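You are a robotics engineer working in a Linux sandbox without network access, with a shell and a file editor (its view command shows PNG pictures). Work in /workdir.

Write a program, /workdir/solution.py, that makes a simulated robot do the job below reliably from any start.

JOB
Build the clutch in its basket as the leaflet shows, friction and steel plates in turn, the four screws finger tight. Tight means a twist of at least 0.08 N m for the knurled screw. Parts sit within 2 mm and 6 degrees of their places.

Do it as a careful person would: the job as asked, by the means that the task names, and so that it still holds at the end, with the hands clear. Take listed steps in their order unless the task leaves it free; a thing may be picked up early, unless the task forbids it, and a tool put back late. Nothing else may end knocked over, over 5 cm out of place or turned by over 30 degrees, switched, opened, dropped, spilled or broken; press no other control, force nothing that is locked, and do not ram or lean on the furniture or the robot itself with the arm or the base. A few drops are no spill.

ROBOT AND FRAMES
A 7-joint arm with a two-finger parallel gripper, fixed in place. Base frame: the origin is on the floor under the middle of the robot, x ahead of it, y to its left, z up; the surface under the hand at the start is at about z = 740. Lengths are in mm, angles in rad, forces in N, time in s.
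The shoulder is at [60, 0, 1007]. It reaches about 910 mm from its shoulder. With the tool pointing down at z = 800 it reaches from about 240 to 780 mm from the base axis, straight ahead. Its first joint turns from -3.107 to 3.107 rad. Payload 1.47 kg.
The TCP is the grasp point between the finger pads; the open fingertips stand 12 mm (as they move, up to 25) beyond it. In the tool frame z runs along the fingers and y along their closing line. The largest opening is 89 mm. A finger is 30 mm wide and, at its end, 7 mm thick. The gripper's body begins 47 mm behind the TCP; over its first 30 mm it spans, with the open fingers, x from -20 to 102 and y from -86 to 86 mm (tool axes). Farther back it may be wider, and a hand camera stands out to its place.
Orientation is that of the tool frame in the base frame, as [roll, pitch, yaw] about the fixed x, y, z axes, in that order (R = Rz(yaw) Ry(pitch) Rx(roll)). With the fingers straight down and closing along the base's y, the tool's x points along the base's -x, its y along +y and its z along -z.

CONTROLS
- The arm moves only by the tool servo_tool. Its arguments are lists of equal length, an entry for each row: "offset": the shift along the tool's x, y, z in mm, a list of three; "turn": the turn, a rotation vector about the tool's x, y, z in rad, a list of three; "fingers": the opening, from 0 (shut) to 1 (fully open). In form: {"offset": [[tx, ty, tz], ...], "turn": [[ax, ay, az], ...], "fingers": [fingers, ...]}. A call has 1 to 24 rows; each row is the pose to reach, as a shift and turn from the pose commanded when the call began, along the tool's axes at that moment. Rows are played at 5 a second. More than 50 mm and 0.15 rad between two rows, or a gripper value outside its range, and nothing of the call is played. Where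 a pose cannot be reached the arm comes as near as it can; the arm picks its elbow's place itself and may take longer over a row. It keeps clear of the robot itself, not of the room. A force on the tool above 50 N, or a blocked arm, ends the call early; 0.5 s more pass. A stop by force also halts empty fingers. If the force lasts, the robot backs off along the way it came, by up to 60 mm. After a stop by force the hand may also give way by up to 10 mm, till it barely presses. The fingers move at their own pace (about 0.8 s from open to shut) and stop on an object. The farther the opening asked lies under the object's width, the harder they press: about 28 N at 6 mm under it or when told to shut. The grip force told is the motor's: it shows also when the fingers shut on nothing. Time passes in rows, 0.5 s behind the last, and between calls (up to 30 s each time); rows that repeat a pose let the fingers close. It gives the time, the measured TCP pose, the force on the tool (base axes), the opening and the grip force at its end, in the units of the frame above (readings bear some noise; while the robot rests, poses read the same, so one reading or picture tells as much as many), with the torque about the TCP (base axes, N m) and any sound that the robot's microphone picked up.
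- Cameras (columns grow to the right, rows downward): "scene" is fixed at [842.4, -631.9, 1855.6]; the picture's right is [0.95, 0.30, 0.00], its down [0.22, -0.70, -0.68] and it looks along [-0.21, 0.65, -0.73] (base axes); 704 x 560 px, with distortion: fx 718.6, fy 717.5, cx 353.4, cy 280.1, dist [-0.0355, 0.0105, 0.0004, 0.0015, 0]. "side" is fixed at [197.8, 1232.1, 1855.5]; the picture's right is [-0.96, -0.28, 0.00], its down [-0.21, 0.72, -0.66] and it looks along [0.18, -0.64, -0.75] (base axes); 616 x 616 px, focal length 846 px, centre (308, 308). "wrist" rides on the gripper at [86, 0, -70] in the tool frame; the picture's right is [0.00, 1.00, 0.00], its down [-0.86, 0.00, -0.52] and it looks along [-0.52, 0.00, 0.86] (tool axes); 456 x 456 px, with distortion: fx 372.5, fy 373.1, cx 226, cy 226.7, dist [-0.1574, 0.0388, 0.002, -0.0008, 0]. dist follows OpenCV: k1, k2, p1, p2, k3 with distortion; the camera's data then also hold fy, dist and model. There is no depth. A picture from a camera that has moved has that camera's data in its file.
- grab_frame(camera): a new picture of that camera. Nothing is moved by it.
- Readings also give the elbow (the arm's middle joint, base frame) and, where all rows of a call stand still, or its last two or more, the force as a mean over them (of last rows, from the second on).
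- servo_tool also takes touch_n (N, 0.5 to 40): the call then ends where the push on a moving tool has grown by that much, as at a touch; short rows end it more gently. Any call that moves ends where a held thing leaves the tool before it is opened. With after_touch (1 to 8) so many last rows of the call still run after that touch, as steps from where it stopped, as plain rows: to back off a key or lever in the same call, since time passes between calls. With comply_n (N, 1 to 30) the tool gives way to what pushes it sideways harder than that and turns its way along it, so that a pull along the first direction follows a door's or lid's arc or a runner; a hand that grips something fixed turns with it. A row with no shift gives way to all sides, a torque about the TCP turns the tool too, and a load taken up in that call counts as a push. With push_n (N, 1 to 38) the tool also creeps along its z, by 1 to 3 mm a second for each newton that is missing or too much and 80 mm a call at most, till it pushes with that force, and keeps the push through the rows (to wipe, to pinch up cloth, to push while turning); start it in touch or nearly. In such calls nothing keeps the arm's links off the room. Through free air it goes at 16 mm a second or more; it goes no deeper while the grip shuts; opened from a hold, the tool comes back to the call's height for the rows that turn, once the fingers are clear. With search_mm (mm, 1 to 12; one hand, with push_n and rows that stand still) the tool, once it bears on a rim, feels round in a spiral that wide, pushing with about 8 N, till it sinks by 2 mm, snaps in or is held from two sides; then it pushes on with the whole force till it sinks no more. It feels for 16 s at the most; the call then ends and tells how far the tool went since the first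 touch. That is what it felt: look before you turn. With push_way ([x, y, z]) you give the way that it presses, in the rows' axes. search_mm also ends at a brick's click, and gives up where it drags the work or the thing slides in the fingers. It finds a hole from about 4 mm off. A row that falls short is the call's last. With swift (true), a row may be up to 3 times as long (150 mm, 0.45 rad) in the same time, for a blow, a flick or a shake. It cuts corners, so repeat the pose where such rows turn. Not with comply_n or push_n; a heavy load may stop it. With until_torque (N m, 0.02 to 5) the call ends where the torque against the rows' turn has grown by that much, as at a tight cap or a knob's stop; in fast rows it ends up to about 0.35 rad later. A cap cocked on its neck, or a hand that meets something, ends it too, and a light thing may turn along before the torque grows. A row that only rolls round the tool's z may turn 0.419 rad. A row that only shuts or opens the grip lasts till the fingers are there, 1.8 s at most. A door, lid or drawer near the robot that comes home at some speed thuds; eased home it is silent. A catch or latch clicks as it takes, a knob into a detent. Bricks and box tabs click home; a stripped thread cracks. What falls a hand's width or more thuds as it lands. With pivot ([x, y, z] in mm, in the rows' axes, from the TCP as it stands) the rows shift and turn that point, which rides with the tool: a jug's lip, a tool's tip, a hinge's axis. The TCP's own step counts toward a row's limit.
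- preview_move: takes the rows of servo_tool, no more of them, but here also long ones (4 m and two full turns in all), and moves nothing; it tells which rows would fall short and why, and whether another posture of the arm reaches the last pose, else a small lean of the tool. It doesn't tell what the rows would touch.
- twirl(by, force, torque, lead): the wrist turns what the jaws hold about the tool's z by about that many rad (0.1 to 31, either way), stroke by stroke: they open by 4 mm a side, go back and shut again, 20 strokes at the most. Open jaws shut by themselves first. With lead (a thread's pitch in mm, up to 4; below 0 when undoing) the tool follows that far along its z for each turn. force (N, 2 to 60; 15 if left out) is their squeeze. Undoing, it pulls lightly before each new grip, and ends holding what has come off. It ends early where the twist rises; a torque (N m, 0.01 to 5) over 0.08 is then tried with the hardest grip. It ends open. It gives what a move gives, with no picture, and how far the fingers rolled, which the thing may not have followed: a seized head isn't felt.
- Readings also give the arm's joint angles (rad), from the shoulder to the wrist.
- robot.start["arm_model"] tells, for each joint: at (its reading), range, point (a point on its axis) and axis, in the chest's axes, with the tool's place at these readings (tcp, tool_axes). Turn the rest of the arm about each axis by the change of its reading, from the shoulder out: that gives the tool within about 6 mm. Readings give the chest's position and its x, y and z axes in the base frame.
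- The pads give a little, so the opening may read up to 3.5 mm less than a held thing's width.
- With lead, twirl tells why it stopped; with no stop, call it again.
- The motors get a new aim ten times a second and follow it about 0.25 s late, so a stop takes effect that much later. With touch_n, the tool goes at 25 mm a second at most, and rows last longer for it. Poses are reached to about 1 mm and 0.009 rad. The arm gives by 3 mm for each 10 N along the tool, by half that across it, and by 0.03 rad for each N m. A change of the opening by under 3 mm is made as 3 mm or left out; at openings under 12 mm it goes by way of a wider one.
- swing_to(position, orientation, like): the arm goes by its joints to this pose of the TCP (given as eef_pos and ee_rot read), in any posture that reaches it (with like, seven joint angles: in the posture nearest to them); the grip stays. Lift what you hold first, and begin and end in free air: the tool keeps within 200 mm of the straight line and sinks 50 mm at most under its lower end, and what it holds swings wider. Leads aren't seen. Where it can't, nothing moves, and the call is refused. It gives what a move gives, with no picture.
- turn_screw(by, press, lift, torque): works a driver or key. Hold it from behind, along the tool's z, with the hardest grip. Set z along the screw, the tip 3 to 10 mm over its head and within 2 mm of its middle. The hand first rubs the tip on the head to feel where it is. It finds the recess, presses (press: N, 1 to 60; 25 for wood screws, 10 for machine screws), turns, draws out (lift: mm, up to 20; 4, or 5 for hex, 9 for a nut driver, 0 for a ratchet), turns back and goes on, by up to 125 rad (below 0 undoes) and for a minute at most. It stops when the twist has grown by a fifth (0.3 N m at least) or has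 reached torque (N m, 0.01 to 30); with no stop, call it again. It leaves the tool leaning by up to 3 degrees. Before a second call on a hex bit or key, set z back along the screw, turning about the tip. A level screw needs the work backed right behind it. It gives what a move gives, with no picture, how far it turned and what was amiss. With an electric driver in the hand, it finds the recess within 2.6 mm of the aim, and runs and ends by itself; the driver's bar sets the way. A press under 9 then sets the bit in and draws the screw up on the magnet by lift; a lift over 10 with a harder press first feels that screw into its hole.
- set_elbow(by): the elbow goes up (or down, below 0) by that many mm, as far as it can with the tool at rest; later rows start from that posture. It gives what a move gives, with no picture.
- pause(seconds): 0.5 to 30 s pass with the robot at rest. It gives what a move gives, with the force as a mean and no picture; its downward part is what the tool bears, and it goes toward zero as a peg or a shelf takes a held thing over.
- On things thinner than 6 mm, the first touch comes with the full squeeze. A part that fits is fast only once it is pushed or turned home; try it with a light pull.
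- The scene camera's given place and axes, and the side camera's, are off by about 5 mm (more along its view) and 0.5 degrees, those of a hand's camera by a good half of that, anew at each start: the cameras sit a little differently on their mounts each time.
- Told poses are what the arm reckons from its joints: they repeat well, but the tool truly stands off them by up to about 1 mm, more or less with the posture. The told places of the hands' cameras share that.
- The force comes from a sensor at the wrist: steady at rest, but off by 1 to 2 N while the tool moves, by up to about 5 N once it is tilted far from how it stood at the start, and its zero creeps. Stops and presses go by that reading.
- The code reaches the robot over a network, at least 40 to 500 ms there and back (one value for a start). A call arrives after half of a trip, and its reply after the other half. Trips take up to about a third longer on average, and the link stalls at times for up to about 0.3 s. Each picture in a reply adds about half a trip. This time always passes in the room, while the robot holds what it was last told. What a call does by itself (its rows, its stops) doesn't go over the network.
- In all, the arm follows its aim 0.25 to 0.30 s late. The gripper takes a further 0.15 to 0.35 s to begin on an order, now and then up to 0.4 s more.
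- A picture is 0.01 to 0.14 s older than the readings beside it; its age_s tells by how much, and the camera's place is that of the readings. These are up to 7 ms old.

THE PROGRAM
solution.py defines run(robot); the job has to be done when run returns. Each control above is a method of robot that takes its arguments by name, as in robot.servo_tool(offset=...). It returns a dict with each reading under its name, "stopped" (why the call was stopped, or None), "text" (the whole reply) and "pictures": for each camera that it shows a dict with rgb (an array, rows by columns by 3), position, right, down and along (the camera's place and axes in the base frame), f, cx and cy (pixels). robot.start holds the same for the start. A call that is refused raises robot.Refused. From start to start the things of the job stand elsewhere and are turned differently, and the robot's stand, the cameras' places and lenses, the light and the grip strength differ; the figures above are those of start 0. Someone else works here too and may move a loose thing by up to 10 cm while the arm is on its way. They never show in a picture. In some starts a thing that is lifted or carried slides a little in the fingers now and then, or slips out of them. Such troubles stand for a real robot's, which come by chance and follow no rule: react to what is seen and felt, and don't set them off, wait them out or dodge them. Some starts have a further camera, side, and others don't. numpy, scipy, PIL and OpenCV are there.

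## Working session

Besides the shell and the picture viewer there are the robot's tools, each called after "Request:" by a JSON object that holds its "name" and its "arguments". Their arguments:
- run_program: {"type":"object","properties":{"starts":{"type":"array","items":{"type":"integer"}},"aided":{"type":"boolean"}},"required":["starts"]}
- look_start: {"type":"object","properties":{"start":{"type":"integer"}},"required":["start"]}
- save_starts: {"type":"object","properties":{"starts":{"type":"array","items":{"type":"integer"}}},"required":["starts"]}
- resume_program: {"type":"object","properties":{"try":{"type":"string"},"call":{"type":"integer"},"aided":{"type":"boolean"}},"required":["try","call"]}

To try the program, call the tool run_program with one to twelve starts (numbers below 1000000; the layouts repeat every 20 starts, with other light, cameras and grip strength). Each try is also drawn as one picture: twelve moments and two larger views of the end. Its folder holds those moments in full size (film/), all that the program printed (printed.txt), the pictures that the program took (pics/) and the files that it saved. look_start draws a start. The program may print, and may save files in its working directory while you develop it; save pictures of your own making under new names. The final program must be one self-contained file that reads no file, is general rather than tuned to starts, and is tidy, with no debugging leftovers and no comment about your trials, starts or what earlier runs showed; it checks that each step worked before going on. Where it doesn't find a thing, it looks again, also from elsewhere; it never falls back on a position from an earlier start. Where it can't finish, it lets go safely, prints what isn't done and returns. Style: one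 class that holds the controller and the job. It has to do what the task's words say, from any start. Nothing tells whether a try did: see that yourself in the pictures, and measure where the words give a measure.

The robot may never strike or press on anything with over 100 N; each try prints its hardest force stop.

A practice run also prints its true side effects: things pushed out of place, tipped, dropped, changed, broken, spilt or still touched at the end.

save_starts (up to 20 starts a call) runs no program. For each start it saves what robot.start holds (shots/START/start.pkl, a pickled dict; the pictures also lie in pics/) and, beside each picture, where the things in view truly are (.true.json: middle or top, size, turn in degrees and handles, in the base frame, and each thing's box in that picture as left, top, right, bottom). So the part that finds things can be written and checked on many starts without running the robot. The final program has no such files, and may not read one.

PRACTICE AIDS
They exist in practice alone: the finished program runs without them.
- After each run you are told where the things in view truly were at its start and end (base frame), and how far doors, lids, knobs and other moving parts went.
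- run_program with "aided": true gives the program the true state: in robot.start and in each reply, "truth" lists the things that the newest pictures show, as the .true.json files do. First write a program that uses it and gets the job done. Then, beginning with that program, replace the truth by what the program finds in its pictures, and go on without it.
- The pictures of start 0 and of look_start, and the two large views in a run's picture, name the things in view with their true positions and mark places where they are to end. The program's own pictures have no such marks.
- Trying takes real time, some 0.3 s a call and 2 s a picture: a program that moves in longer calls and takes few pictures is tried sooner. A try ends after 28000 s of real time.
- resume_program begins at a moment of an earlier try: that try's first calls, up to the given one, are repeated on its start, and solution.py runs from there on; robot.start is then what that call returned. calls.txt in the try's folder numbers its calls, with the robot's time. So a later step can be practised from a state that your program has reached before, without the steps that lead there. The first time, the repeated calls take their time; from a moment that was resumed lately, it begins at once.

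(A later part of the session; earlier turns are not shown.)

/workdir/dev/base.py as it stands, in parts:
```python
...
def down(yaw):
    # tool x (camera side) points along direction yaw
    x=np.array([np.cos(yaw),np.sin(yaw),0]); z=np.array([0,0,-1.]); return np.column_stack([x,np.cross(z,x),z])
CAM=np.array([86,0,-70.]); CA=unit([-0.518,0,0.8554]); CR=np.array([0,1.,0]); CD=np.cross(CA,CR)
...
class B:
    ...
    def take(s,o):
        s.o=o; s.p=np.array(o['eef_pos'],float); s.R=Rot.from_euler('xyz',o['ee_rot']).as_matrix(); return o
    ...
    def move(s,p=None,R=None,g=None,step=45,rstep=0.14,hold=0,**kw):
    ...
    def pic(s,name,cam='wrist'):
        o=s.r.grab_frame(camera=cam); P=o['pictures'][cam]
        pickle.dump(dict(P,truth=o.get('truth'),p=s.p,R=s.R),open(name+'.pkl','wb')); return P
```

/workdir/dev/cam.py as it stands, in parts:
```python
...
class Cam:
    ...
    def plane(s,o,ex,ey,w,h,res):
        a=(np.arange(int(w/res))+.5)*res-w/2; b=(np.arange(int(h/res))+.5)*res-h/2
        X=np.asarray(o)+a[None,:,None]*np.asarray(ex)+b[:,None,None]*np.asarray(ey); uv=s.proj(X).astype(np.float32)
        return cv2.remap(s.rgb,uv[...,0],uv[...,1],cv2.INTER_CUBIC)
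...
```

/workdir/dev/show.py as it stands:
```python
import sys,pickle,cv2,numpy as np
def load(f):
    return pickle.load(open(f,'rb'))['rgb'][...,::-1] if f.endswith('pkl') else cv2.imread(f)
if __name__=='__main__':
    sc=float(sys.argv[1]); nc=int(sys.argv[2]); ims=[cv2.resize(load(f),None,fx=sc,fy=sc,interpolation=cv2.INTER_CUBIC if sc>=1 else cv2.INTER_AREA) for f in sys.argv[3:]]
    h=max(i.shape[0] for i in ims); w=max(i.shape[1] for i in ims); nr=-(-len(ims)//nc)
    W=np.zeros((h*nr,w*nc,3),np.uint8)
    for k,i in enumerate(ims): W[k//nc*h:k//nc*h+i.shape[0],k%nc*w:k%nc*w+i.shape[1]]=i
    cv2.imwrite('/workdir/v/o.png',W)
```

Request:
{"name": "run_program", "arguments": {"starts": [0]}}

```text
start 0: the program ran to its end; ended at 139 s after 124 calls; force stops 0; side effects: none; picture: runs/004_start0/film.png
truly, at the start (base frame, mm): thrust washer middle [503.0, 457.0, 758.0], turned -45.0 degrees; clutch hub middle [473.0, 243.0, 761.0], turned -142.0 degrees; friction plate middle [184.0, 523.0, 757.0], turned -25.0 degrees; steel plate middle [694.0, 108.0, 757.0], turned -46.0 degrees; friction plate middle [283.0, 416.0, 757.0], turned -21.0 degrees; steel plate middle [795.0, 2.0, 757.0], turned -39.0 degrees; friction plate middle [299.0, 629.0, 757.0], turned -17.0 degrees; steel plate middle [908.0, 110.0, 757.0], turned -32.0 degrees; friction plate middle [397.0, 521.0, 757.0], turned -13.0 degrees; push pin middle [726.0, 386.0, 763.0], turned -107.0 degrees; thrust bearing middle [719.0, 317.0, 769.0], turned -45.0 degrees; pressure plate middle [807.0, 216.0, 761.0], turned -41.0 degrees; clutch spring middle [449.0, 345.0, 755.0], turned 54.0 degrees; clutch spring middle [562.0, 434.0, 765.0], turned 96.0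 degrees; clutch spring middle [520.0, 292.0, 751.0], turned 139.0 degrees; clutch spring middle [360.0, 268.0, 755.0], turned 86.0 degrees
truly, at the end (base frame, mm): thrust washer middle [503.0, 457.0, 758.0], turned -45.0 degrees; clutch hub middle [473.0, 243.0, 761.0], turned -142.0 degrees; friction plate middle [184.0, 523.0, 757.0], turned -25.0 degrees; steel plate middle [694.0, 108.0, 757.0], turned -46.0 degrees; friction plate middle [283.0, 416.0, 757.0], turned -21.0 degrees; steel plate middle [795.0, 2.0, 757.0], turned -39.0 degrees; friction plate middle [299.0, 629.0, 757.0], turned -17.0 degrees; steel plate middle [908.0, 110.0, 757.0], turned -32.0 degrees; friction plate middle [397.0, 521.0, 757.0], turned -13.0 degrees; push pin middle [726.0, 386.0, 763.0], turned -107.0 degrees; thrust bearing middle [719.0, 317.0, 769.0], turned -45.0 degrees; pressure plate middle [807.0, 216.0, 761.0], turned -41.0 degrees; clutch spring middle [449.0, 345.0, 755.0], turned 54.0 degrees; clutch spring middle [562.0, 434.0, 765.0], turned 96.0 degrees; clutch spring middle [520.0, 292.0, 751.0], turned 139.0 degrees; clutch spring middle [360.0, 268.0, 755.0], turned 86.0 degrees
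386.3 890.5] [0.564, 1.204, 0.435, 0.374, -0.421, 1.808, -0.072]
basket [544. 391. 871.] [543.2 391.5 871.3] None [0.787, 0.648, 0.099, 1.473, -0.667, 1.173, 1.972]
basket [577. 358. 878.] [578.6 356.9 879.4] None [0.426, 0.63, 0.25, 1.435, -0.192, 1.091, 1.504]
basket [594. 341. 872.] [594.3 341.4 873.2] None [0.278, 0.737, 0.318, 1.297, 0.021, 1.203, 1.302]
hub [447. 269. 841.] [446.1 270.1 840.3] None [0.62, 0.232, 0.202, 2.197, -0.782, 0.906, 2.159]
hub [475. 241. 850.] [475.2 240.6 849.2] None [0.396, 0.192, 0.14, 2.171, -0.068, 0.777, 1.372]
hub [494. 222. 844.] [494.3 222.1 844.9] None [0.246, 0.316, 0.117, 2.005, 0.316, 0.984, 0.946]
hub [447. 217. 841.] [447.4 217.1 839.7] None [0.784, 0.005, -0.148, 2.583, 1.407, 0.08, -1.536]
hub [475. 245. 850.] [474.9 245.3 849.5] None [0.412, 0.187, 0.122, 2.182, -0.024, 0.754, -0.239]
hub [494. 264. 844.] [493.6 264.3 843.4] None [0.438, 0.518, 0.164, 1.676, -0.143, 1.281, -0.127]
washer [477. 431. 819.] [476.1 431.4 818.6] None [0.728, 0.438, 0.026, 2.187, -0.344, -0.037, 0.304]
washer [506. 460. 829.] [506.6 460.  829.9] None [0.646, 0.799, 0.232, 1.279, -0.183, 1.152, 0.113]
fric [371. 495. 829.] [369.5 496.3 829. ] None [1.005, 0.379, -0.059, 2.169, -0.841, 0.087, 0.991]
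fric [404. 528. 837.] [403.9 528.2 837.4] None [0.784, 0.749, 0.291, 1.358, -0.199, 1.127, 0.319]
SHORT [657. 102. 900.] [655.4 102.3 902.6] [0.134, 0.255, 0.033, 2.157, -0.038, 0.182, 0.026]
steel [657. 102. 829.] [657.9 100.8 828.6] None [0.143, 0.426, 0.017, 2.166, -0.054, 0.005, 0.037]
steel [694. 108. 838.] [694.6 107.9 837.9] None [0.131, 0.682, 0.051, 1.463, -0.042, 0.946, 0.017]
press [771. 206. 836.] [771.6 206.7 836.1] None [0.246, 0.773, 0.04, 1.532, -0.108, 0.291, 0.105]
press [755. 202. 824.] [755.2 202.6 823.3] None [0.321, 0.764, -0.066, 1.794, -0.126, -0.225, 0.164]
bear [684. 304. 815.] [683.4 305.2 815.1] None [0.52, 0.677, -0.075, 1.775, -0.134, 0.15, 0.257]
SHORT [667. 298. 790.] [675.3 302.6 823.4] [0.838, 0.887, -0.436, 1.997, 0.0, -0.777, 0.44]
bear [667. 298. 790.] [675.3 302.6 823.4] None [0.838, 0.887, -0.436, 1.997, 0.0, -0.777, 0.44]
SHORT [667. 298. 900.] [660.7 299.7 866.5] [0.955, 0.7, -0.522, 2.107, 0.023, -0.592, 0.305]
pin [691. 373. 819.] [691.1 374.3 820.2] None [0.695, 0.792, -0.178, 1.56, -0.012, 0.269, 0.267]
SHORT [670. 365. 792.] [672.2 366.6 812.6] [1.049, 0.993, -0.588, 1.873, 0.047, -0.627, 0.576]
pin [670. 365. 792.] [672.2 366.6 812.6] None [1.049, 0.993, -0.588, 1.873, 0.047, -0.627, 0.576]
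```

```bash
cd /workdir; head -12 runs/004_start0/printed.txt; R=runs/004_start0; python3 dev/show.py 0.9 4 $R/l0?.pkl $R/l1?.pkl $R/l2?.pkl
```

```text
basket [544. 339. 871.] [544.7 338.1 870. ] None [-0.024, 0.358, 0.588, 2.204, -0.354, 0.115, 0.038]
basket [577. 372. 878.] [577.4 372.4 877.3] None [0.232, 0.709, 0.552, 1.401, -0.386, 1.115, 0.051]
SHORT [594. 389. 872.] [590.2 386.4 890.1] [0.564, 1.204, 0.435, 0.372, -0.419, 1.808, -0.066]
basket [594. 389. 872.] [590.2 386.4 890.1] None [0.564, 1.204, 0.435, 0.372, -0.419, 1.808, -0.066]
SHORT [594. 389. 900.] [590.3 386.3 890.5] [0.564, 1.204, 0.435, 0.374, -0.421, 1.808, -0.072]
basket [544. 391. 871.] [543.2 391.5 871.3] None [0.787, 0.648, 0.099, 1.473, -0.667, 1.173, 1.972]
basket [577. 358. 878.] [578.6 356.9 879.4] None [0.426, 0.63, 0.25, 1.435, -0.192, 1.091, 1.504]
basket [594. 341. 872.] [594.3 341.4 873.2] None [0.278, 0.737, 0.318, 1.297, 0.021, 1.203, 1.302]
hub [447. 269. 841.] [446.1 270.1 840.3] None [0.62, 0.232, 0.202, 2.197, -0.782, 0.906, 2.159]
hub [475. 241. 850.] [475.2 240.6 849.2] None [0.396, 0.192, 0.14, 2.171, -0.068, 0.777, 1.372]
hub [494. 222. 844.] [494.3 222.1 844.9] None [0.246, 0.316, 0.117, 2.005, 0.316, 0.984, 0.946]
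hub [447. 217. 841.] [447.4 217.1 839.7] None [0.784, 0.005, -0.148, 2.583, 1.407, 0.08, -1.536]
```

View /workdir/v/o.png

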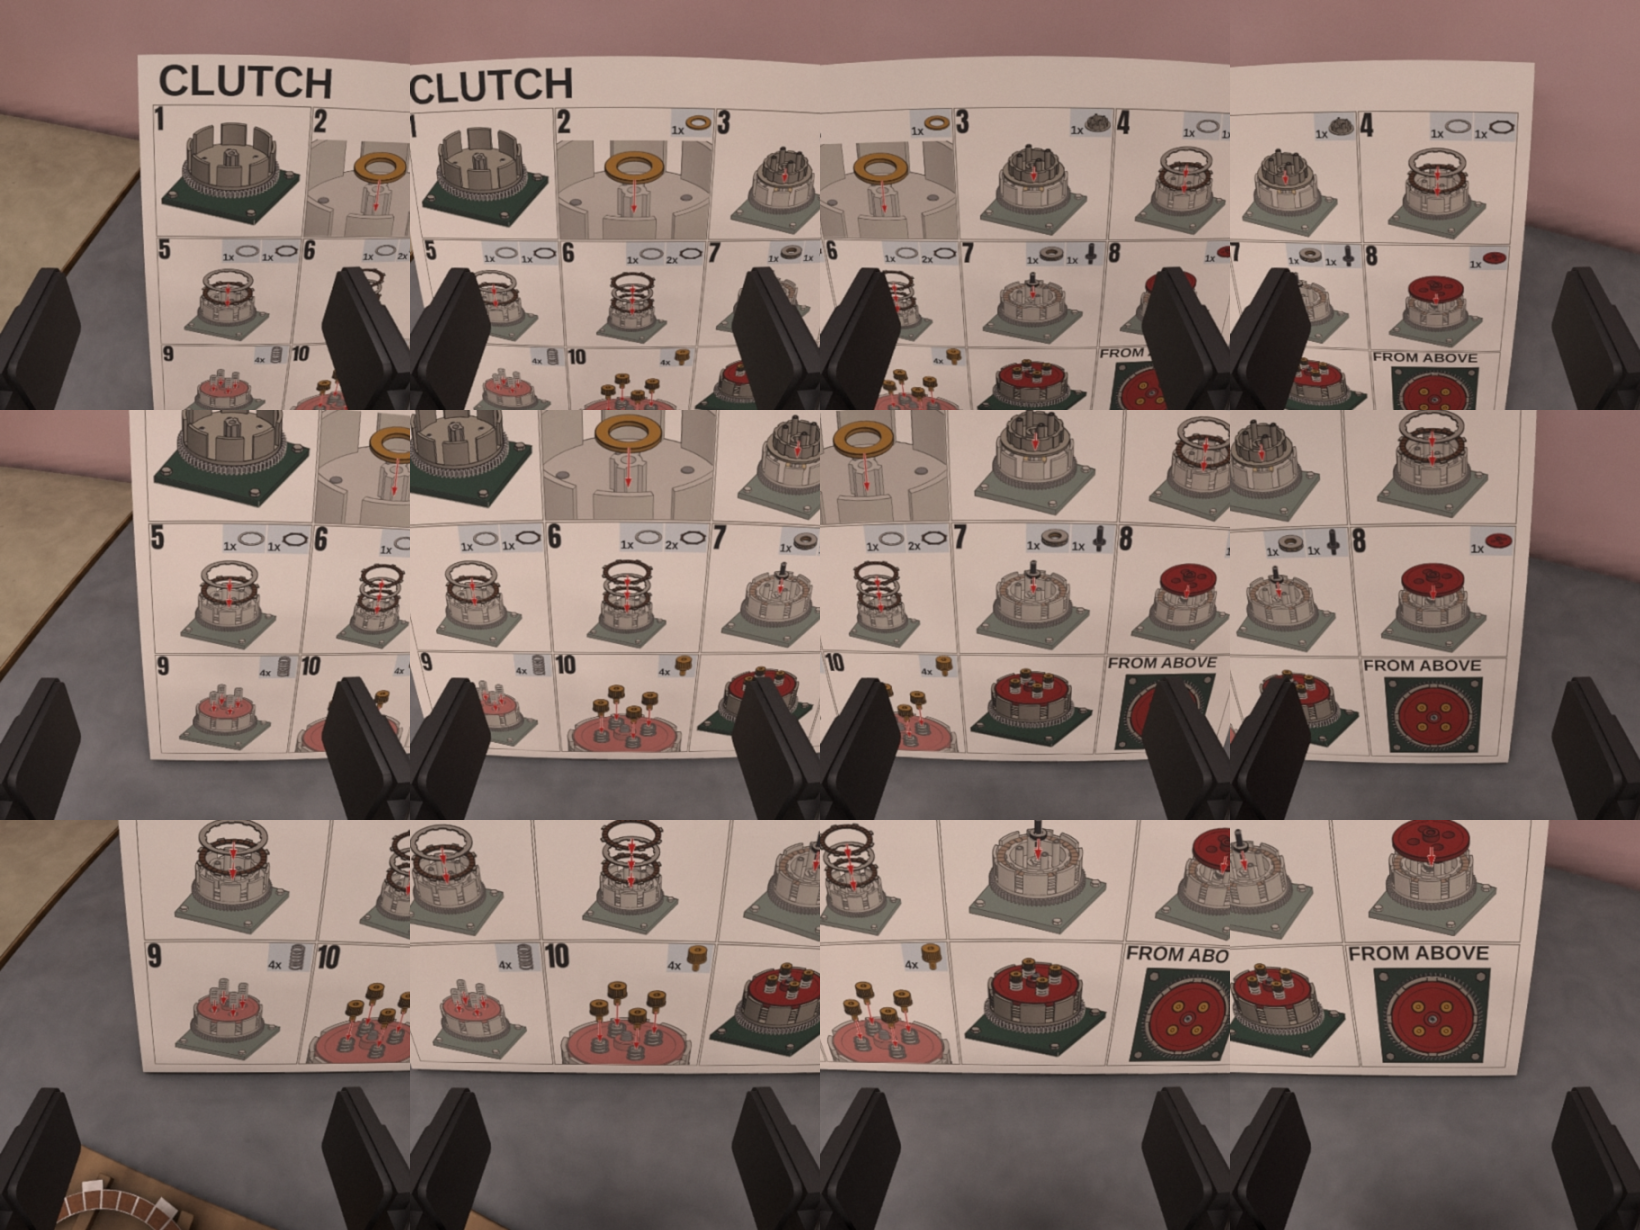

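```bash
cd /workdir; R=runs/004_start0; python3 -c "
import pickle,cv2,numpy as np
L=lambda n:pickle.load(open('$R/'+n+'.pkl','rb'))['rgb'][...,::-1]
a=cv2.resize(L('l12')[120:280,145:325],None,fx=4,fy=4,interpolation=cv2.INTER_CUBIC)
b=cv2.resize(L('l21')[120:280,145:325],None,fx=4,fy=4,interpolation=cv2.INTER_CUBIC)
cv2.imwrite('v/a.png',np.hstack([a,b]))"
python3 dev/show.py 1.2 3 $R/basket_45_90.pkl $R/basket_45_60.pkl $R/basket_-45_45.pkl $R/hub_-45_90.pkl $R/hub_-45_60.pkl $R/hub_45_40.pkl
```

```text
(no output)
```

View /workdir/v/a.png

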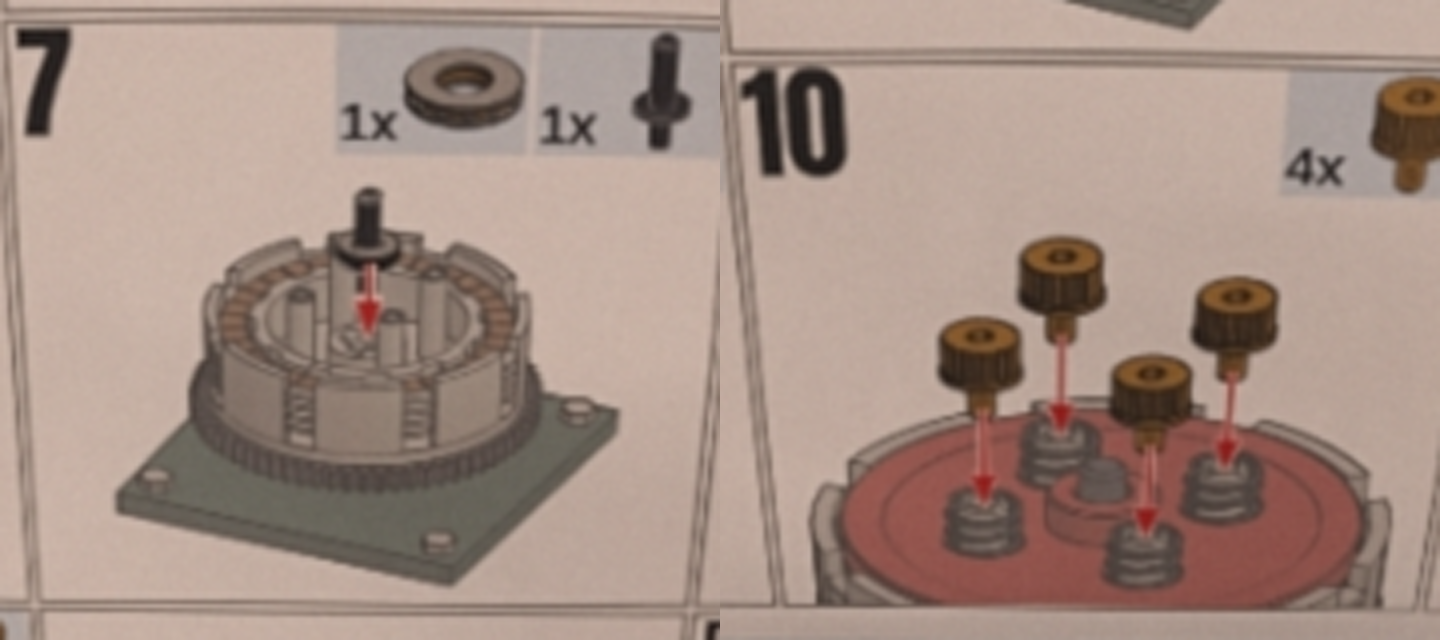

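View /workdir/v/o.png

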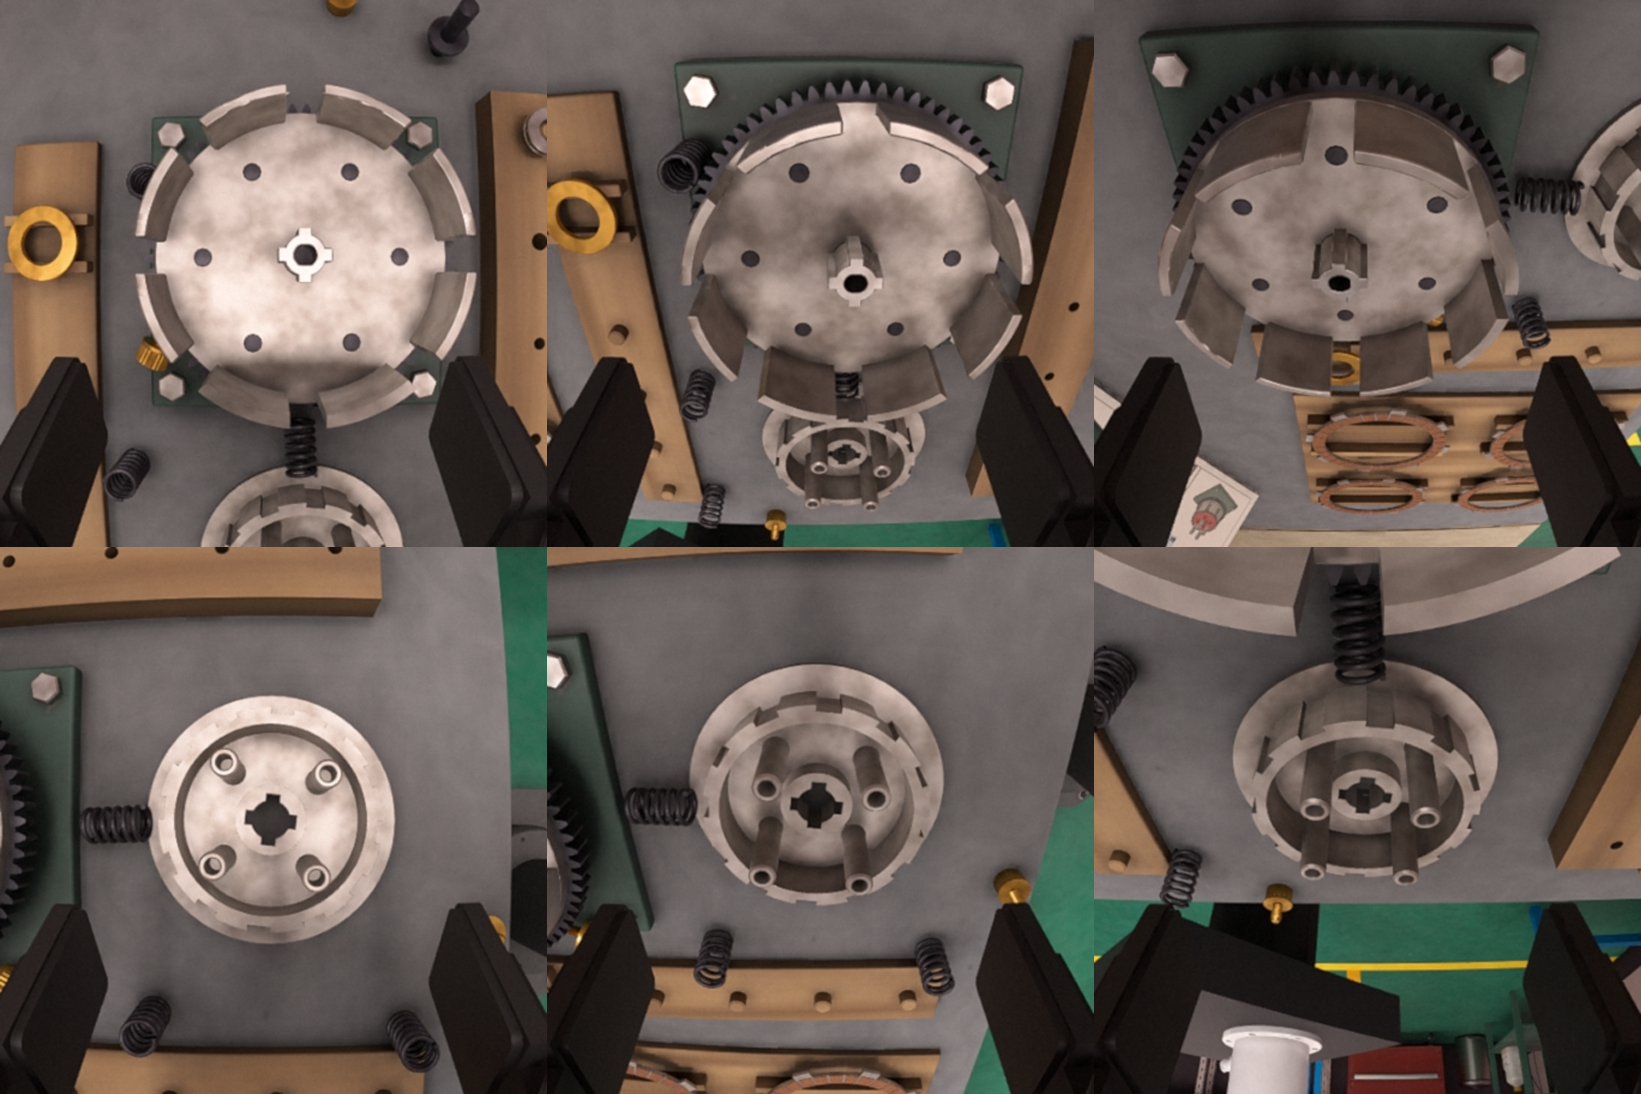

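```bash
cd /workdir; R=runs/004_start0; python3 dev/show.py 1.2 3 $R/fric_45_90.pkl $R/steel_10_90.pkl $R/steel_10_62.pkl $R/press_15_105.pkl $R/bear_20_90.pkl $R/pin_20_120.pkl
```

```text
(no output)
```

View /workdir/v/o.png

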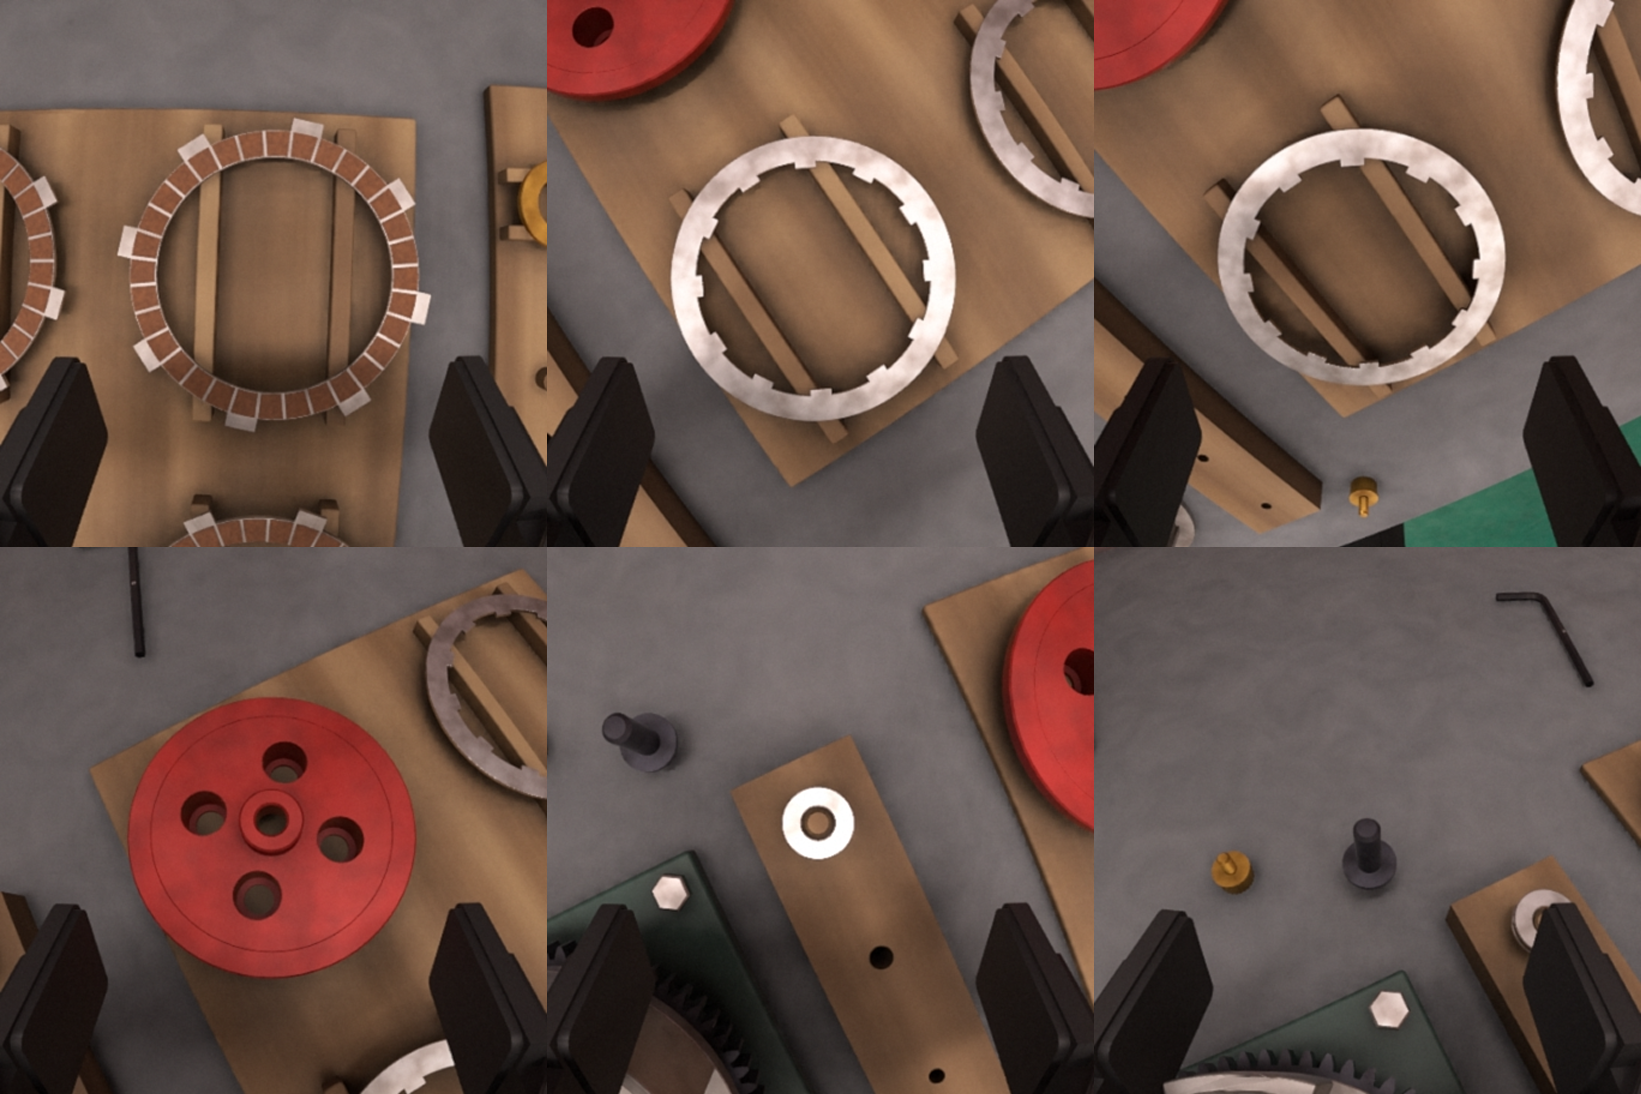

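Request:
{"name": "save_starts", "arguments": {"starts": [20,21,22,23,40,41,33,53]}}

```text
shots/20: start.pkl, pics/000_scene.true.json, pics/000_wrist.true.json, pics/000_side.true.json
shots/21: start.pkl, pics/000_scene.true.json, pics/000_wrist.true.json, pics/000_side.true.json
shots/22: start.pkl, pics/000_scene.true.json, pics/000_wrist.true.json, pics/000_side.true.json
shots/23: start.pkl, pics/000_scene.true.json, pics/000_wrist.true.json, pics/000_side.true.json
shots/40: start.pkl, pics/000_scene.true.json, pics/000_wrist.true.json, pics/000_side.true.json
shots/41: start.pkl, pics/000_scene.true.json, pics/000_wrist.true.json, pics/000_side.true.json
shots/33: start.pkl, pics/000_scene.true.json, pics/000_wrist.true.json, pics/000_side.true.json
shots/53: start.pkl, pics/000_scene.true.json, pics/000_wrist.true.json, pics/000_side.true.json
```

```bash
cd /workdir; python3 -c "
import json,pickle
for s in [0,20,40,1,21,41,13,33,53]:
  d=pickle.load(open(f'shots/{s}/start.pkl','rb'))
  t=json.load(open(f'shots/{s}/pics/000_scene.true.json'))
  w=d['pictures']['wrist']
  print(s,d['eef_pos'],list(d['pictures']), d['pictures']['scene']['position'], w['f'],w['cx'],w['cy'],w['dist'],w['position']-d['eef_pos'],w['along'])
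  print('   ',[ (x['name'][:2]+x['name'].split()[-1][:3],*[int(v) for v in x['centre']],x['yaw']) for x in t['things'] if x['name'] in('clutch hub','push pin','clutch spring')])
"; python3 dev/show.py 1 2 shots/{8,9,16,19}/pics/000_scene.png
```

```text
0 [119.2, 490.5, 1095.7] ['scene', 'wrist', 'side'] [ 842.4 -631.9 1855.6] 372.5 226.0 226.7 [-0.1574  0.0388  0.002  -0.0008  0.    ] [-86.    0.9  69.9] [ 5.180e-01 -2.000e-04 -8.554e-01]
    [('clhub', 473, 243, 761, -142.0), ('pupin', 726, 386, 763, -107.0), ('clspr', 449, 345, 755, 54.0), ('clspr', 562, 434, 765, 96.0), ('clspr', 520, 292, 751, 139.0), ('clspr', 360, 268, 755, 86.0)]
20 [112.8, 359.8, 1011.0] ['scene', 'wrist', 'side'] [ 888.3 -414.8 1527.2] 372.5 226.0 226.7 [-0.1574  0.0388  0.002  -0.0008  0.    ] [-85.2   0.   69.7] [ 0.5182 -0.0017 -0.8553]
    [('clhub', 473, 243, 761, -142.0), ('pupin', 726, 386, 763, -107.0), ('clspr', 449, 345, 755, 54.0), ('clspr', 562, 434, 765, 96.0), ('clspr', 520, 292, 751, 139.0), ('clspr', 360, 268, 755, 86.0)]
40 [356.7, 75.8, 1111.3] ['scene', 'wrist', 'side'] [-257.3  404.  1553.3] 372.5 226.0 226.7 [-0.1574  0.0388  0.002  -0.0008  0.    ] [-85.7  -0.5  69.6] [ 5.167e-01 -7.000e-04 -8.562e-01]
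    [('clhub', 473, 243, 761, -142.0), ('pupin', 726, 386, 763, -107.0), ('clspr', 449, 345, 755, 54.0), ('clspr', 562, 434, 765, 96.0), ('clspr', 520, 292, 751, 139.0), ('clspr', 360, 268, 755, 86.0)]
1 [75.3, 389.2, 1111.1] ['scene', 'wrist', 'side'] [ 724.7 -810.7 1756. ] 372.5 226.0 226.7 [-0.1574  0.0388  0.002  -0.0008  0.    ] [-85.5  -0.7  69.7] [ 0.5176  0.0011 -0.8557]
    [('clhub', 428, 120, 761, -54.0), ('pupin', 554, -113, 763, -59.0), ('clspr', 412, 243, 755, 151.0), ('clspr', 345, 168, 749, 39.0), ('clspr', 564, 175, 765, -99.0), ('clspr', 650, 366, 755, 142.0)]
21 [482.2, -99.4, 1053.7] ['scene', 'wrist', 'side'] [ -37.2  548.  1681.2] 372.5 226.0 226.7 [-0.1574  0.0388  0.002  -0.0008  0.    ] [-86.5  -1.   70. ] [ 0.5174  0.0013 -0.8557]
    [('clhub', 428, 120, 761, -54.0), ('pupin', 554, -113, 763, -59.0), ('clspr', 412, 243, 755, 151.0), ('clspr', 345, 168, 749, 39.0), ('clspr', 564, 175, 765, -99.0), ('clspr', 650, 366, 755, 142.0)]
41 [387.0, 140.3, 1088.5] ['scene', 'wrist', 'side'] [ 498.3 -453.6 1660.1] 372.5 226.0 226.7 [-0.1574  0.0388  0.002  -0.0008  0.    ] [-86.9  -0.9  69.7] [ 5.187e-01 -2.000e-04 -8.549e-01]
    [('clhub', 428, 120, 761, -54.0), ('pupin', 554, -113, 763, -59.0), ('clspr', 412, 243, 755, 151.0), ('clspr', 345, 168, 749, 39.0), ('clspr', 564, 175, 765, -99.0), ('clspr', 650, 366, 755, 142.0)]
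13 [-162.9, 481.7, 1098.0] ['scene', 'wrist', 'side'] [ 978.   115.1 1514.3] 372.5 226.0 226.7 [-0.1574  0.0388  0.002  -0.0008  0.    ] [-85.8   0.9  69.5] [ 0.5176 -0.0009 -0.8557]
    [('clhub', 274, 406, 761, -24.0), ('pupin', 455, 309, 763, -32.0), ('clspr', 351, 524, 757, -165.0), ('clspr', 169, 685, 755, -31.0), ('clspr', 165, 324, 755, -15.0), ('clspr', 295, 300, 755, 120.0)]
33 [18.8, 442.6, 1009.3] ['scene', 'wrist', 'side'] [ 889.5 -102.3 1446.3] 372.5 226.0 226.7 [-0.1574  0.0388  0.002  -0.0008  0.    ] [-86.4   1.1  69.6] [ 0.5173 -0.0015 -0.8558]
    [('clhub', 274, 407, 761, -24.0), ('pupin', 455, 310, 763, -32.0), ('clspr', 351, 524, 757, -165.0), ('clspr', 169, 685, 755, -31.0), ('clspr', 165, 324, 755, -15.0), ('clspr', 295, 300, 755, 120.0)]
53 [6.3, 428.6, 1047.6] ['scene', 'wrist', 'side'] [1259.5 -114.6 1608.3] 372.5 226.0 226.7 [-0.1574  0.0388  0.002  -0.0008  0.    ] [-85.9  -0.7  70. ] [ 5.17e-01  1.00e-04 -8.56e-01]
    [('clhub', 274, 406, 761, -24.0), ('pupin', 455, 309, 763, -32.0), ('clspr', 351, 524, 757, -165.0), ('clspr', 169, 685, 755, -31.0), ('clspr', 165, 324, 755, -15.0), ('clspr', 295, 300, 755, 120.0)]
```

View /workdir/v/o.png

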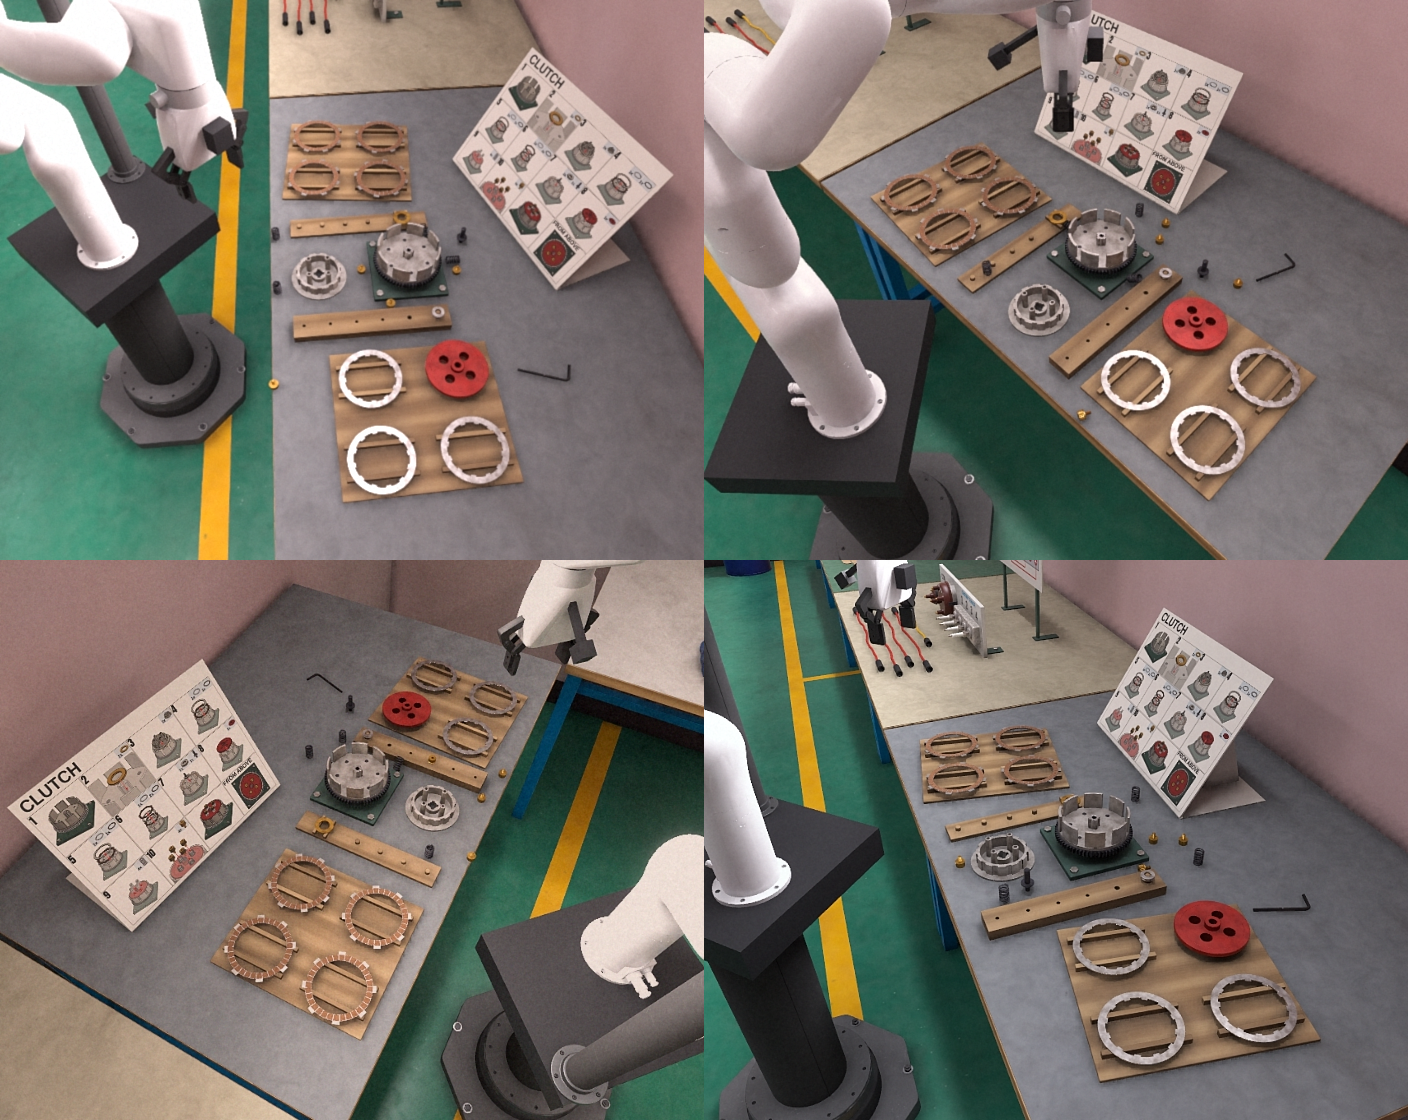

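```bash
cd /workdir; cat > dev/m1.py <<'EOF'
import sys,glob; sys.path.insert(0,'dev')
from cam import *
from base import *
np.set_printoptions(precision=3,suppress=True,linewidth=160)
R='runs/004_start0/'
for f in sorted(glob.glob(R+'[bhsp]*.pkl'))[:14]:
    c=Cam(f); P=c.P
    print(f[len(R):], P['R'].T@(c.c-P['p']), Rot.from_matrix(P['R'].T@c.A@np.column_stack([CR,CD,CA]).T).as_rotvec()*1000, P['age_s'])
def ortho(c,o,w,res):
    im=c.plane(o,[1,0,0],[0,-1,0],w,w,res).copy(); return im
ims=[]
for n in ['basket_45_90','basket_-45_90','basket_45_60','basket_-45_45']:
    ims.append(ortho(Cam(R+n+'.pkl'),[570,365,768],170,.3))
cv2.imwrite('v/o.png',np.vstack([np.hstack(ims[:2]),np.hstack(ims[2:])])[...,::-1])
EOF
python3 dev/m1.py
```

```text
basket_-45_45.pkl [ 85.601  -0.903 -69.444] [1.816 2.799 0.135] 0.035
basket_-45_60.pkl [ 85.557  -1.018 -69.578] [0.469 1.339 1.03 ] 0.051
basket_-45_90.pkl [ 85.587  -0.867 -70.339] [0.754 2.118 1.732] 0.021
basket_45_45.pkl [ 86.856  -0.652 -70.045] [-0.16   2.609  1.403] 0.05
basket_45_60.pkl [ 86.898  -0.894 -69.419] [-1.524  1.38   0.686] 0.028
basket_45_90.pkl [ 86.852  -1.014 -69.271] [-0.921  2.858  0.149] 0.052
bear_20_120.pkl [ 85.993  -0.468 -68.96 ] [ 2.962 -0.146  3.362] 0.044
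bear_20_90.pkl [ 86.466  -1.332 -69.507] [-1.012  1.637  0.575] 0.044
hub_-45_40.pkl [ 85.791  -0.489 -69.017] [2.29  1.916 1.52 ] 0.03
hub_-45_60.pkl [ 85.491  -0.558 -70.021] [3.392 2.539 1.627] 0.031
hub_-45_90.pkl [ 85.423  -0.595 -70.237] [0.268 2.42  1.397] 0.031
hub_45_40.pkl [ 87.075  -0.328 -69.865] [0.061 1.362 0.93 ] 0.041
hub_45_60.pkl [ 86.615  -0.797 -69.327] [0.583 0.722 1.705] 0.041
hub_45_90.pkl [ 86.691  -1.325 -69.209] [-0.132  0.898 -1.266] 0.048
```

```bash
cd /workdir; python3 - <<'EOF'
s=open('dev/base.py').read()
s=s.replace("""o=s.r.grab_frame(camera=cam); P=o['pictures'][cam]
        pickle.dump(dict(P,truth=o.get('truth'),p=s.p,R=s.R)""","""o=s.r.grab_frame(camera=cam); P=o['pictures'][cam]
        pickle.dump(dict(P,truth=o.get('truth'),p=s.p,R=s.R,gap=s.o['finger_gap'],q=s.o['joint angles'],text=o['text'])""")
open('dev/base.py','w').write(s)
EOF
cat > dev/e1.py <<'EOF'
def run(robot):
    np.set_printoptions(precision=2,suppress=True,linewidth=160)
    b=B(robot)
    TC=np.column_stack([CR,CD,CA])
    def rep(tag):
        o=robot.grab_frame(camera='wrist'); P=o['pictures']['wrist']
        R=np.column_stack([P['right'],P['down'],P['along']])@TC.T
        print(tag,'eef',b.p,'cam',P['position']-R@CAM,'drot',Rot.from_matrix(b.R.T@R).as_rotvec()*1000,'err',Rot.from_matrix(b.cR.T@R).as_rotvec()*1000, b.o['wrist_force'])
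        return o
    b.move([400,330,1050],down(np.radians(130))); b.move([560,360,900],down(np.radians(45)))
    print(rep('a')['text'])
    for i in range(2):
        b.take(robot.pause(seconds=0.5)); rep('p')
    for d in [[1,0,0],[0.3,0,0],[0.3,0,0],[0,0,-5],[0,0.5,0],[0,0,0]]:
        b.take(robot.servo_tool(offset=[(b.R.T@d).tolist()],turn=[[0,0,0]],fingers=[1.])); rep(str(d))
    b.take(robot.pause(seconds=1)); rep('p')
    # calibration views
    for k,y in enumerate([-100,-55,-10,35,80,125,170]):
        b.move([570,365,860] ,down(np.radians(y))); b.take(robot.pause(seconds=0.5)); b.pic('cal%d'%k)
    b.move([560,350,900],down(np.radians(100)))
    b.move([694,108,900],down(np.radians(10)));b.move([694,108,800])
    for g in [1,.8,.6,.4,.2,0.1,0]:
        b.move(g=g,hold=2); b.take(robot.pause(seconds=0.5)); print(g,b.o['finger_gap'],b.o['grasp_force']); b.pic('fing%d'%(g*100))
    b.move([600,0,1100],g=0.3)
    c=np.array([842.4,-631.9,1855.6]); al=np.array([-0.2053,0.6532,-0.7288]); ri=np.array([0.954,0.2999,0]); dn=np.cross(al,ri)
    p=c+al*680+ri*60
    R=np.column_stack([-dn,np.cross(ri,-dn),ri]); b.move(p,R); b.pic('g0','scene'); b.move(g=1,hold=3); b.pic('g1','scene')
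    R=R@Rot.from_rotvec([0,0,np.pi/2]).as_matrix(); b.move(p,R); b.pic('g2','scene'); b.move(g=0.2,hold=4); b.pic('g3','scene')
EOF
cat dev/base.py dev/e1.py > solution.py
```

```text
(no output)
```

Request:
{"name": "run_program", "arguments": {"starts": [0]}}

```text
start 0: the program ran to its end; ended at 76 s after 75 calls; force stops 0; side effects: none; picture: runs/006_start0/film.png
truly, at the start (base frame, mm): thrust washer middle [503.0, 457.0, 758.0], turned -45.0 degrees; clutch hub middle [473.0, 243.0, 761.0], turned -142.0 degrees; friction plate middle [184.0, 523.0, 757.0], turned -25.0 degrees; steel plate middle [694.0, 108.0, 757.0], turned -46.0 degrees; friction plate middle [283.0, 416.0, 757.0], turned -21.0 degrees; steel plate middle [795.0, 2.0, 757.0], turned -39.0 degrees; friction plate middle [299.0, 629.0, 757.0], turned -17.0 degrees; steel plate middle [908.0, 110.0, 757.0], turned -32.0 degrees; friction plate middle [397.0, 521.0, 757.0], turned -13.0 degrees; push pin middle [726.0, 386.0, 763.0], turned -107.0 degrees; thrust bearing middle [719.0, 317.0, 769.0], turned -45.0 degrees; pressure plate middle [807.0, 216.0, 761.0], turned -41.0 degrees; clutch spring middle [449.0, 345.0, 755.0], turned 54.0 degrees; clutch spring middle [562.0, 434.0, 765.0], turned 96.0 degrees; clutch spring middle [520.0, 292.0, 751.0], turned 139.0 degrees; clutch spring middle [360.0, 268.0, 755.0], turned 86.0 degrees
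truly, at the end (base frame, mm): thrust washer middle [503.0, 457.0, 758.0], turned -45.0 degrees; clutch hub middle [473.0, 243.0, 761.0], turned -142.0 degrees; friction plate middle [184.0, 523.0, 757.0], turned -25.0 degrees; steel plate middle [694.0, 108.0, 757.0], turned -46.0 degrees; friction plate middle [283.0, 416.0, 757.0], turned -21.0 degrees; steel plate middle [795.0, 2.0, 757.0], turned -39.0 degrees; friction plate middle [299.0, 629.0, 757.0], turned -17.0 degrees; steel plate middle [908.0, 110.0, 757.0], turned -32.0 degrees; friction plate middle [397.0, 521.0, 757.0], turned -13.0 degrees; push pin middle [726.0, 386.0, 763.0], turned -107.0 degrees; thrust bearing middle [719.0, 317.0, 769.0], turned -45.0 degrees; pressure plate middle [807.0, 216.0, 761.0], turned -41.0 degrees; clutch spring middle [449.0, 345.0, 755.0], turned 54.0 degrees; clutch spring middle [562.0, 434.0, 765.0], turned 96.0 degrees; clutch spring middle [520.0, 292.0, 751.0], turned 139.0 degrees; clutch spring middle [360.0, 268.0, 755.0], turned 86.0 degrees
a eef [560.  359.2 898.8] cam [560.3  360.55 898.23] drot [ 1.    1.58 -0.33] err [ 0.41 -1.42  5.07] [-0.1, -0.1, -0.2]
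taken
p eef [559.7 359.4 899.2] cam [560.05 360.69 898.83] drot [0.32 1.57 0.28] err [-0.09 -0.43  3.68] [-0.2, 0.0, 0.0]
p eef [559.7 359.5 899.2] cam [560.05 360.78 898.75] drot [0.34 1.42 0.25] err [-0.07 -0.58  3.65] [0.0, -0.2, -0.1]
[1, 0, 0] eef [560.8 359.6 899.3] cam [560.97 361.26 898.63] drot [ 0.37  1.6  -0.11] err [-0.04 -0.4   3.29] [-0.2, -0.1, 0.0]
[0.3, 0, 0] eef [560.7 359.6 899.3] cam [560.87 361.26 898.63] drot [ 0.28  1.56 -0.04] err [-0.12 -0.44  3.35] [-0.2, -0.1, -0.1]
[0.3, 0, 0] eef [560.7 359.6 899.3] cam [560.98 361.26 898.63] drot [ 0.25  1.59 -0.03] err [-0.15 -0.41  3.37] [-0.4, -0.2, 0.0]
[0, 0, -5] eef [561.  359.5 894.6] cam [561.49 360.96 894.02] drot [ 0.17  1.69 -0.05] err [-0.23 -0.31  3.35] [-0.2, -0.2, -0.2]
[0, 0.5, 0] eef [561.1 359.3 894.5] cam [561.58 360.56 893.83] drot [ 0.06  1.59 -0.  ] err [-0.35 -0.41  3.39] [-0.1, -0.2, 0.0]
[0, 0, 0] eef [561.1 359.4 894.5] cam [561.58 360.66 893.83] drot [0.01 1.63 0.03] err [-0.4  -0.37  3.43] [-0.1, -0.3, 0.1]
p eef [561.1 359.3 894.5] cam [561.58 360.66 893.92] drot [ 0.06  1.66 -0.  ] err [-0.35 -0.34  3.39] [-0.2, -0.2, 0.0]
1 88.8 0.0
0.8 70.8 0.2
0.6 52.8 0.0
0.4 36.0 0.1
0.2 18.0 0.1
0.1 7.9 0.1
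0 0.0 23.3
```

```bash
cd /workdir; R=runs/006_start0; python3 -c "
import pickle,cv2,numpy as np
L=lambda n:pickle.load(open('$R/'+n+'.pkl','rb'))['rgb'][...,::-1]
ims=[cv2.resize(L('g%d'%i)[130:430,150:550],None,fx=2,fy=2,interpolation=cv2.INTER_CUBIC) for i in range(4)]
cv2.imwrite('v/a.png',np.vstack([np.hstack(ims[:2]),np.hstack(ims[2:])]))"
python3 dev/show.py 1.0 3 $R/fing{100,60,20,0}.pkl $R/cal{0,3}.pkl
```

```text
(no output)
```

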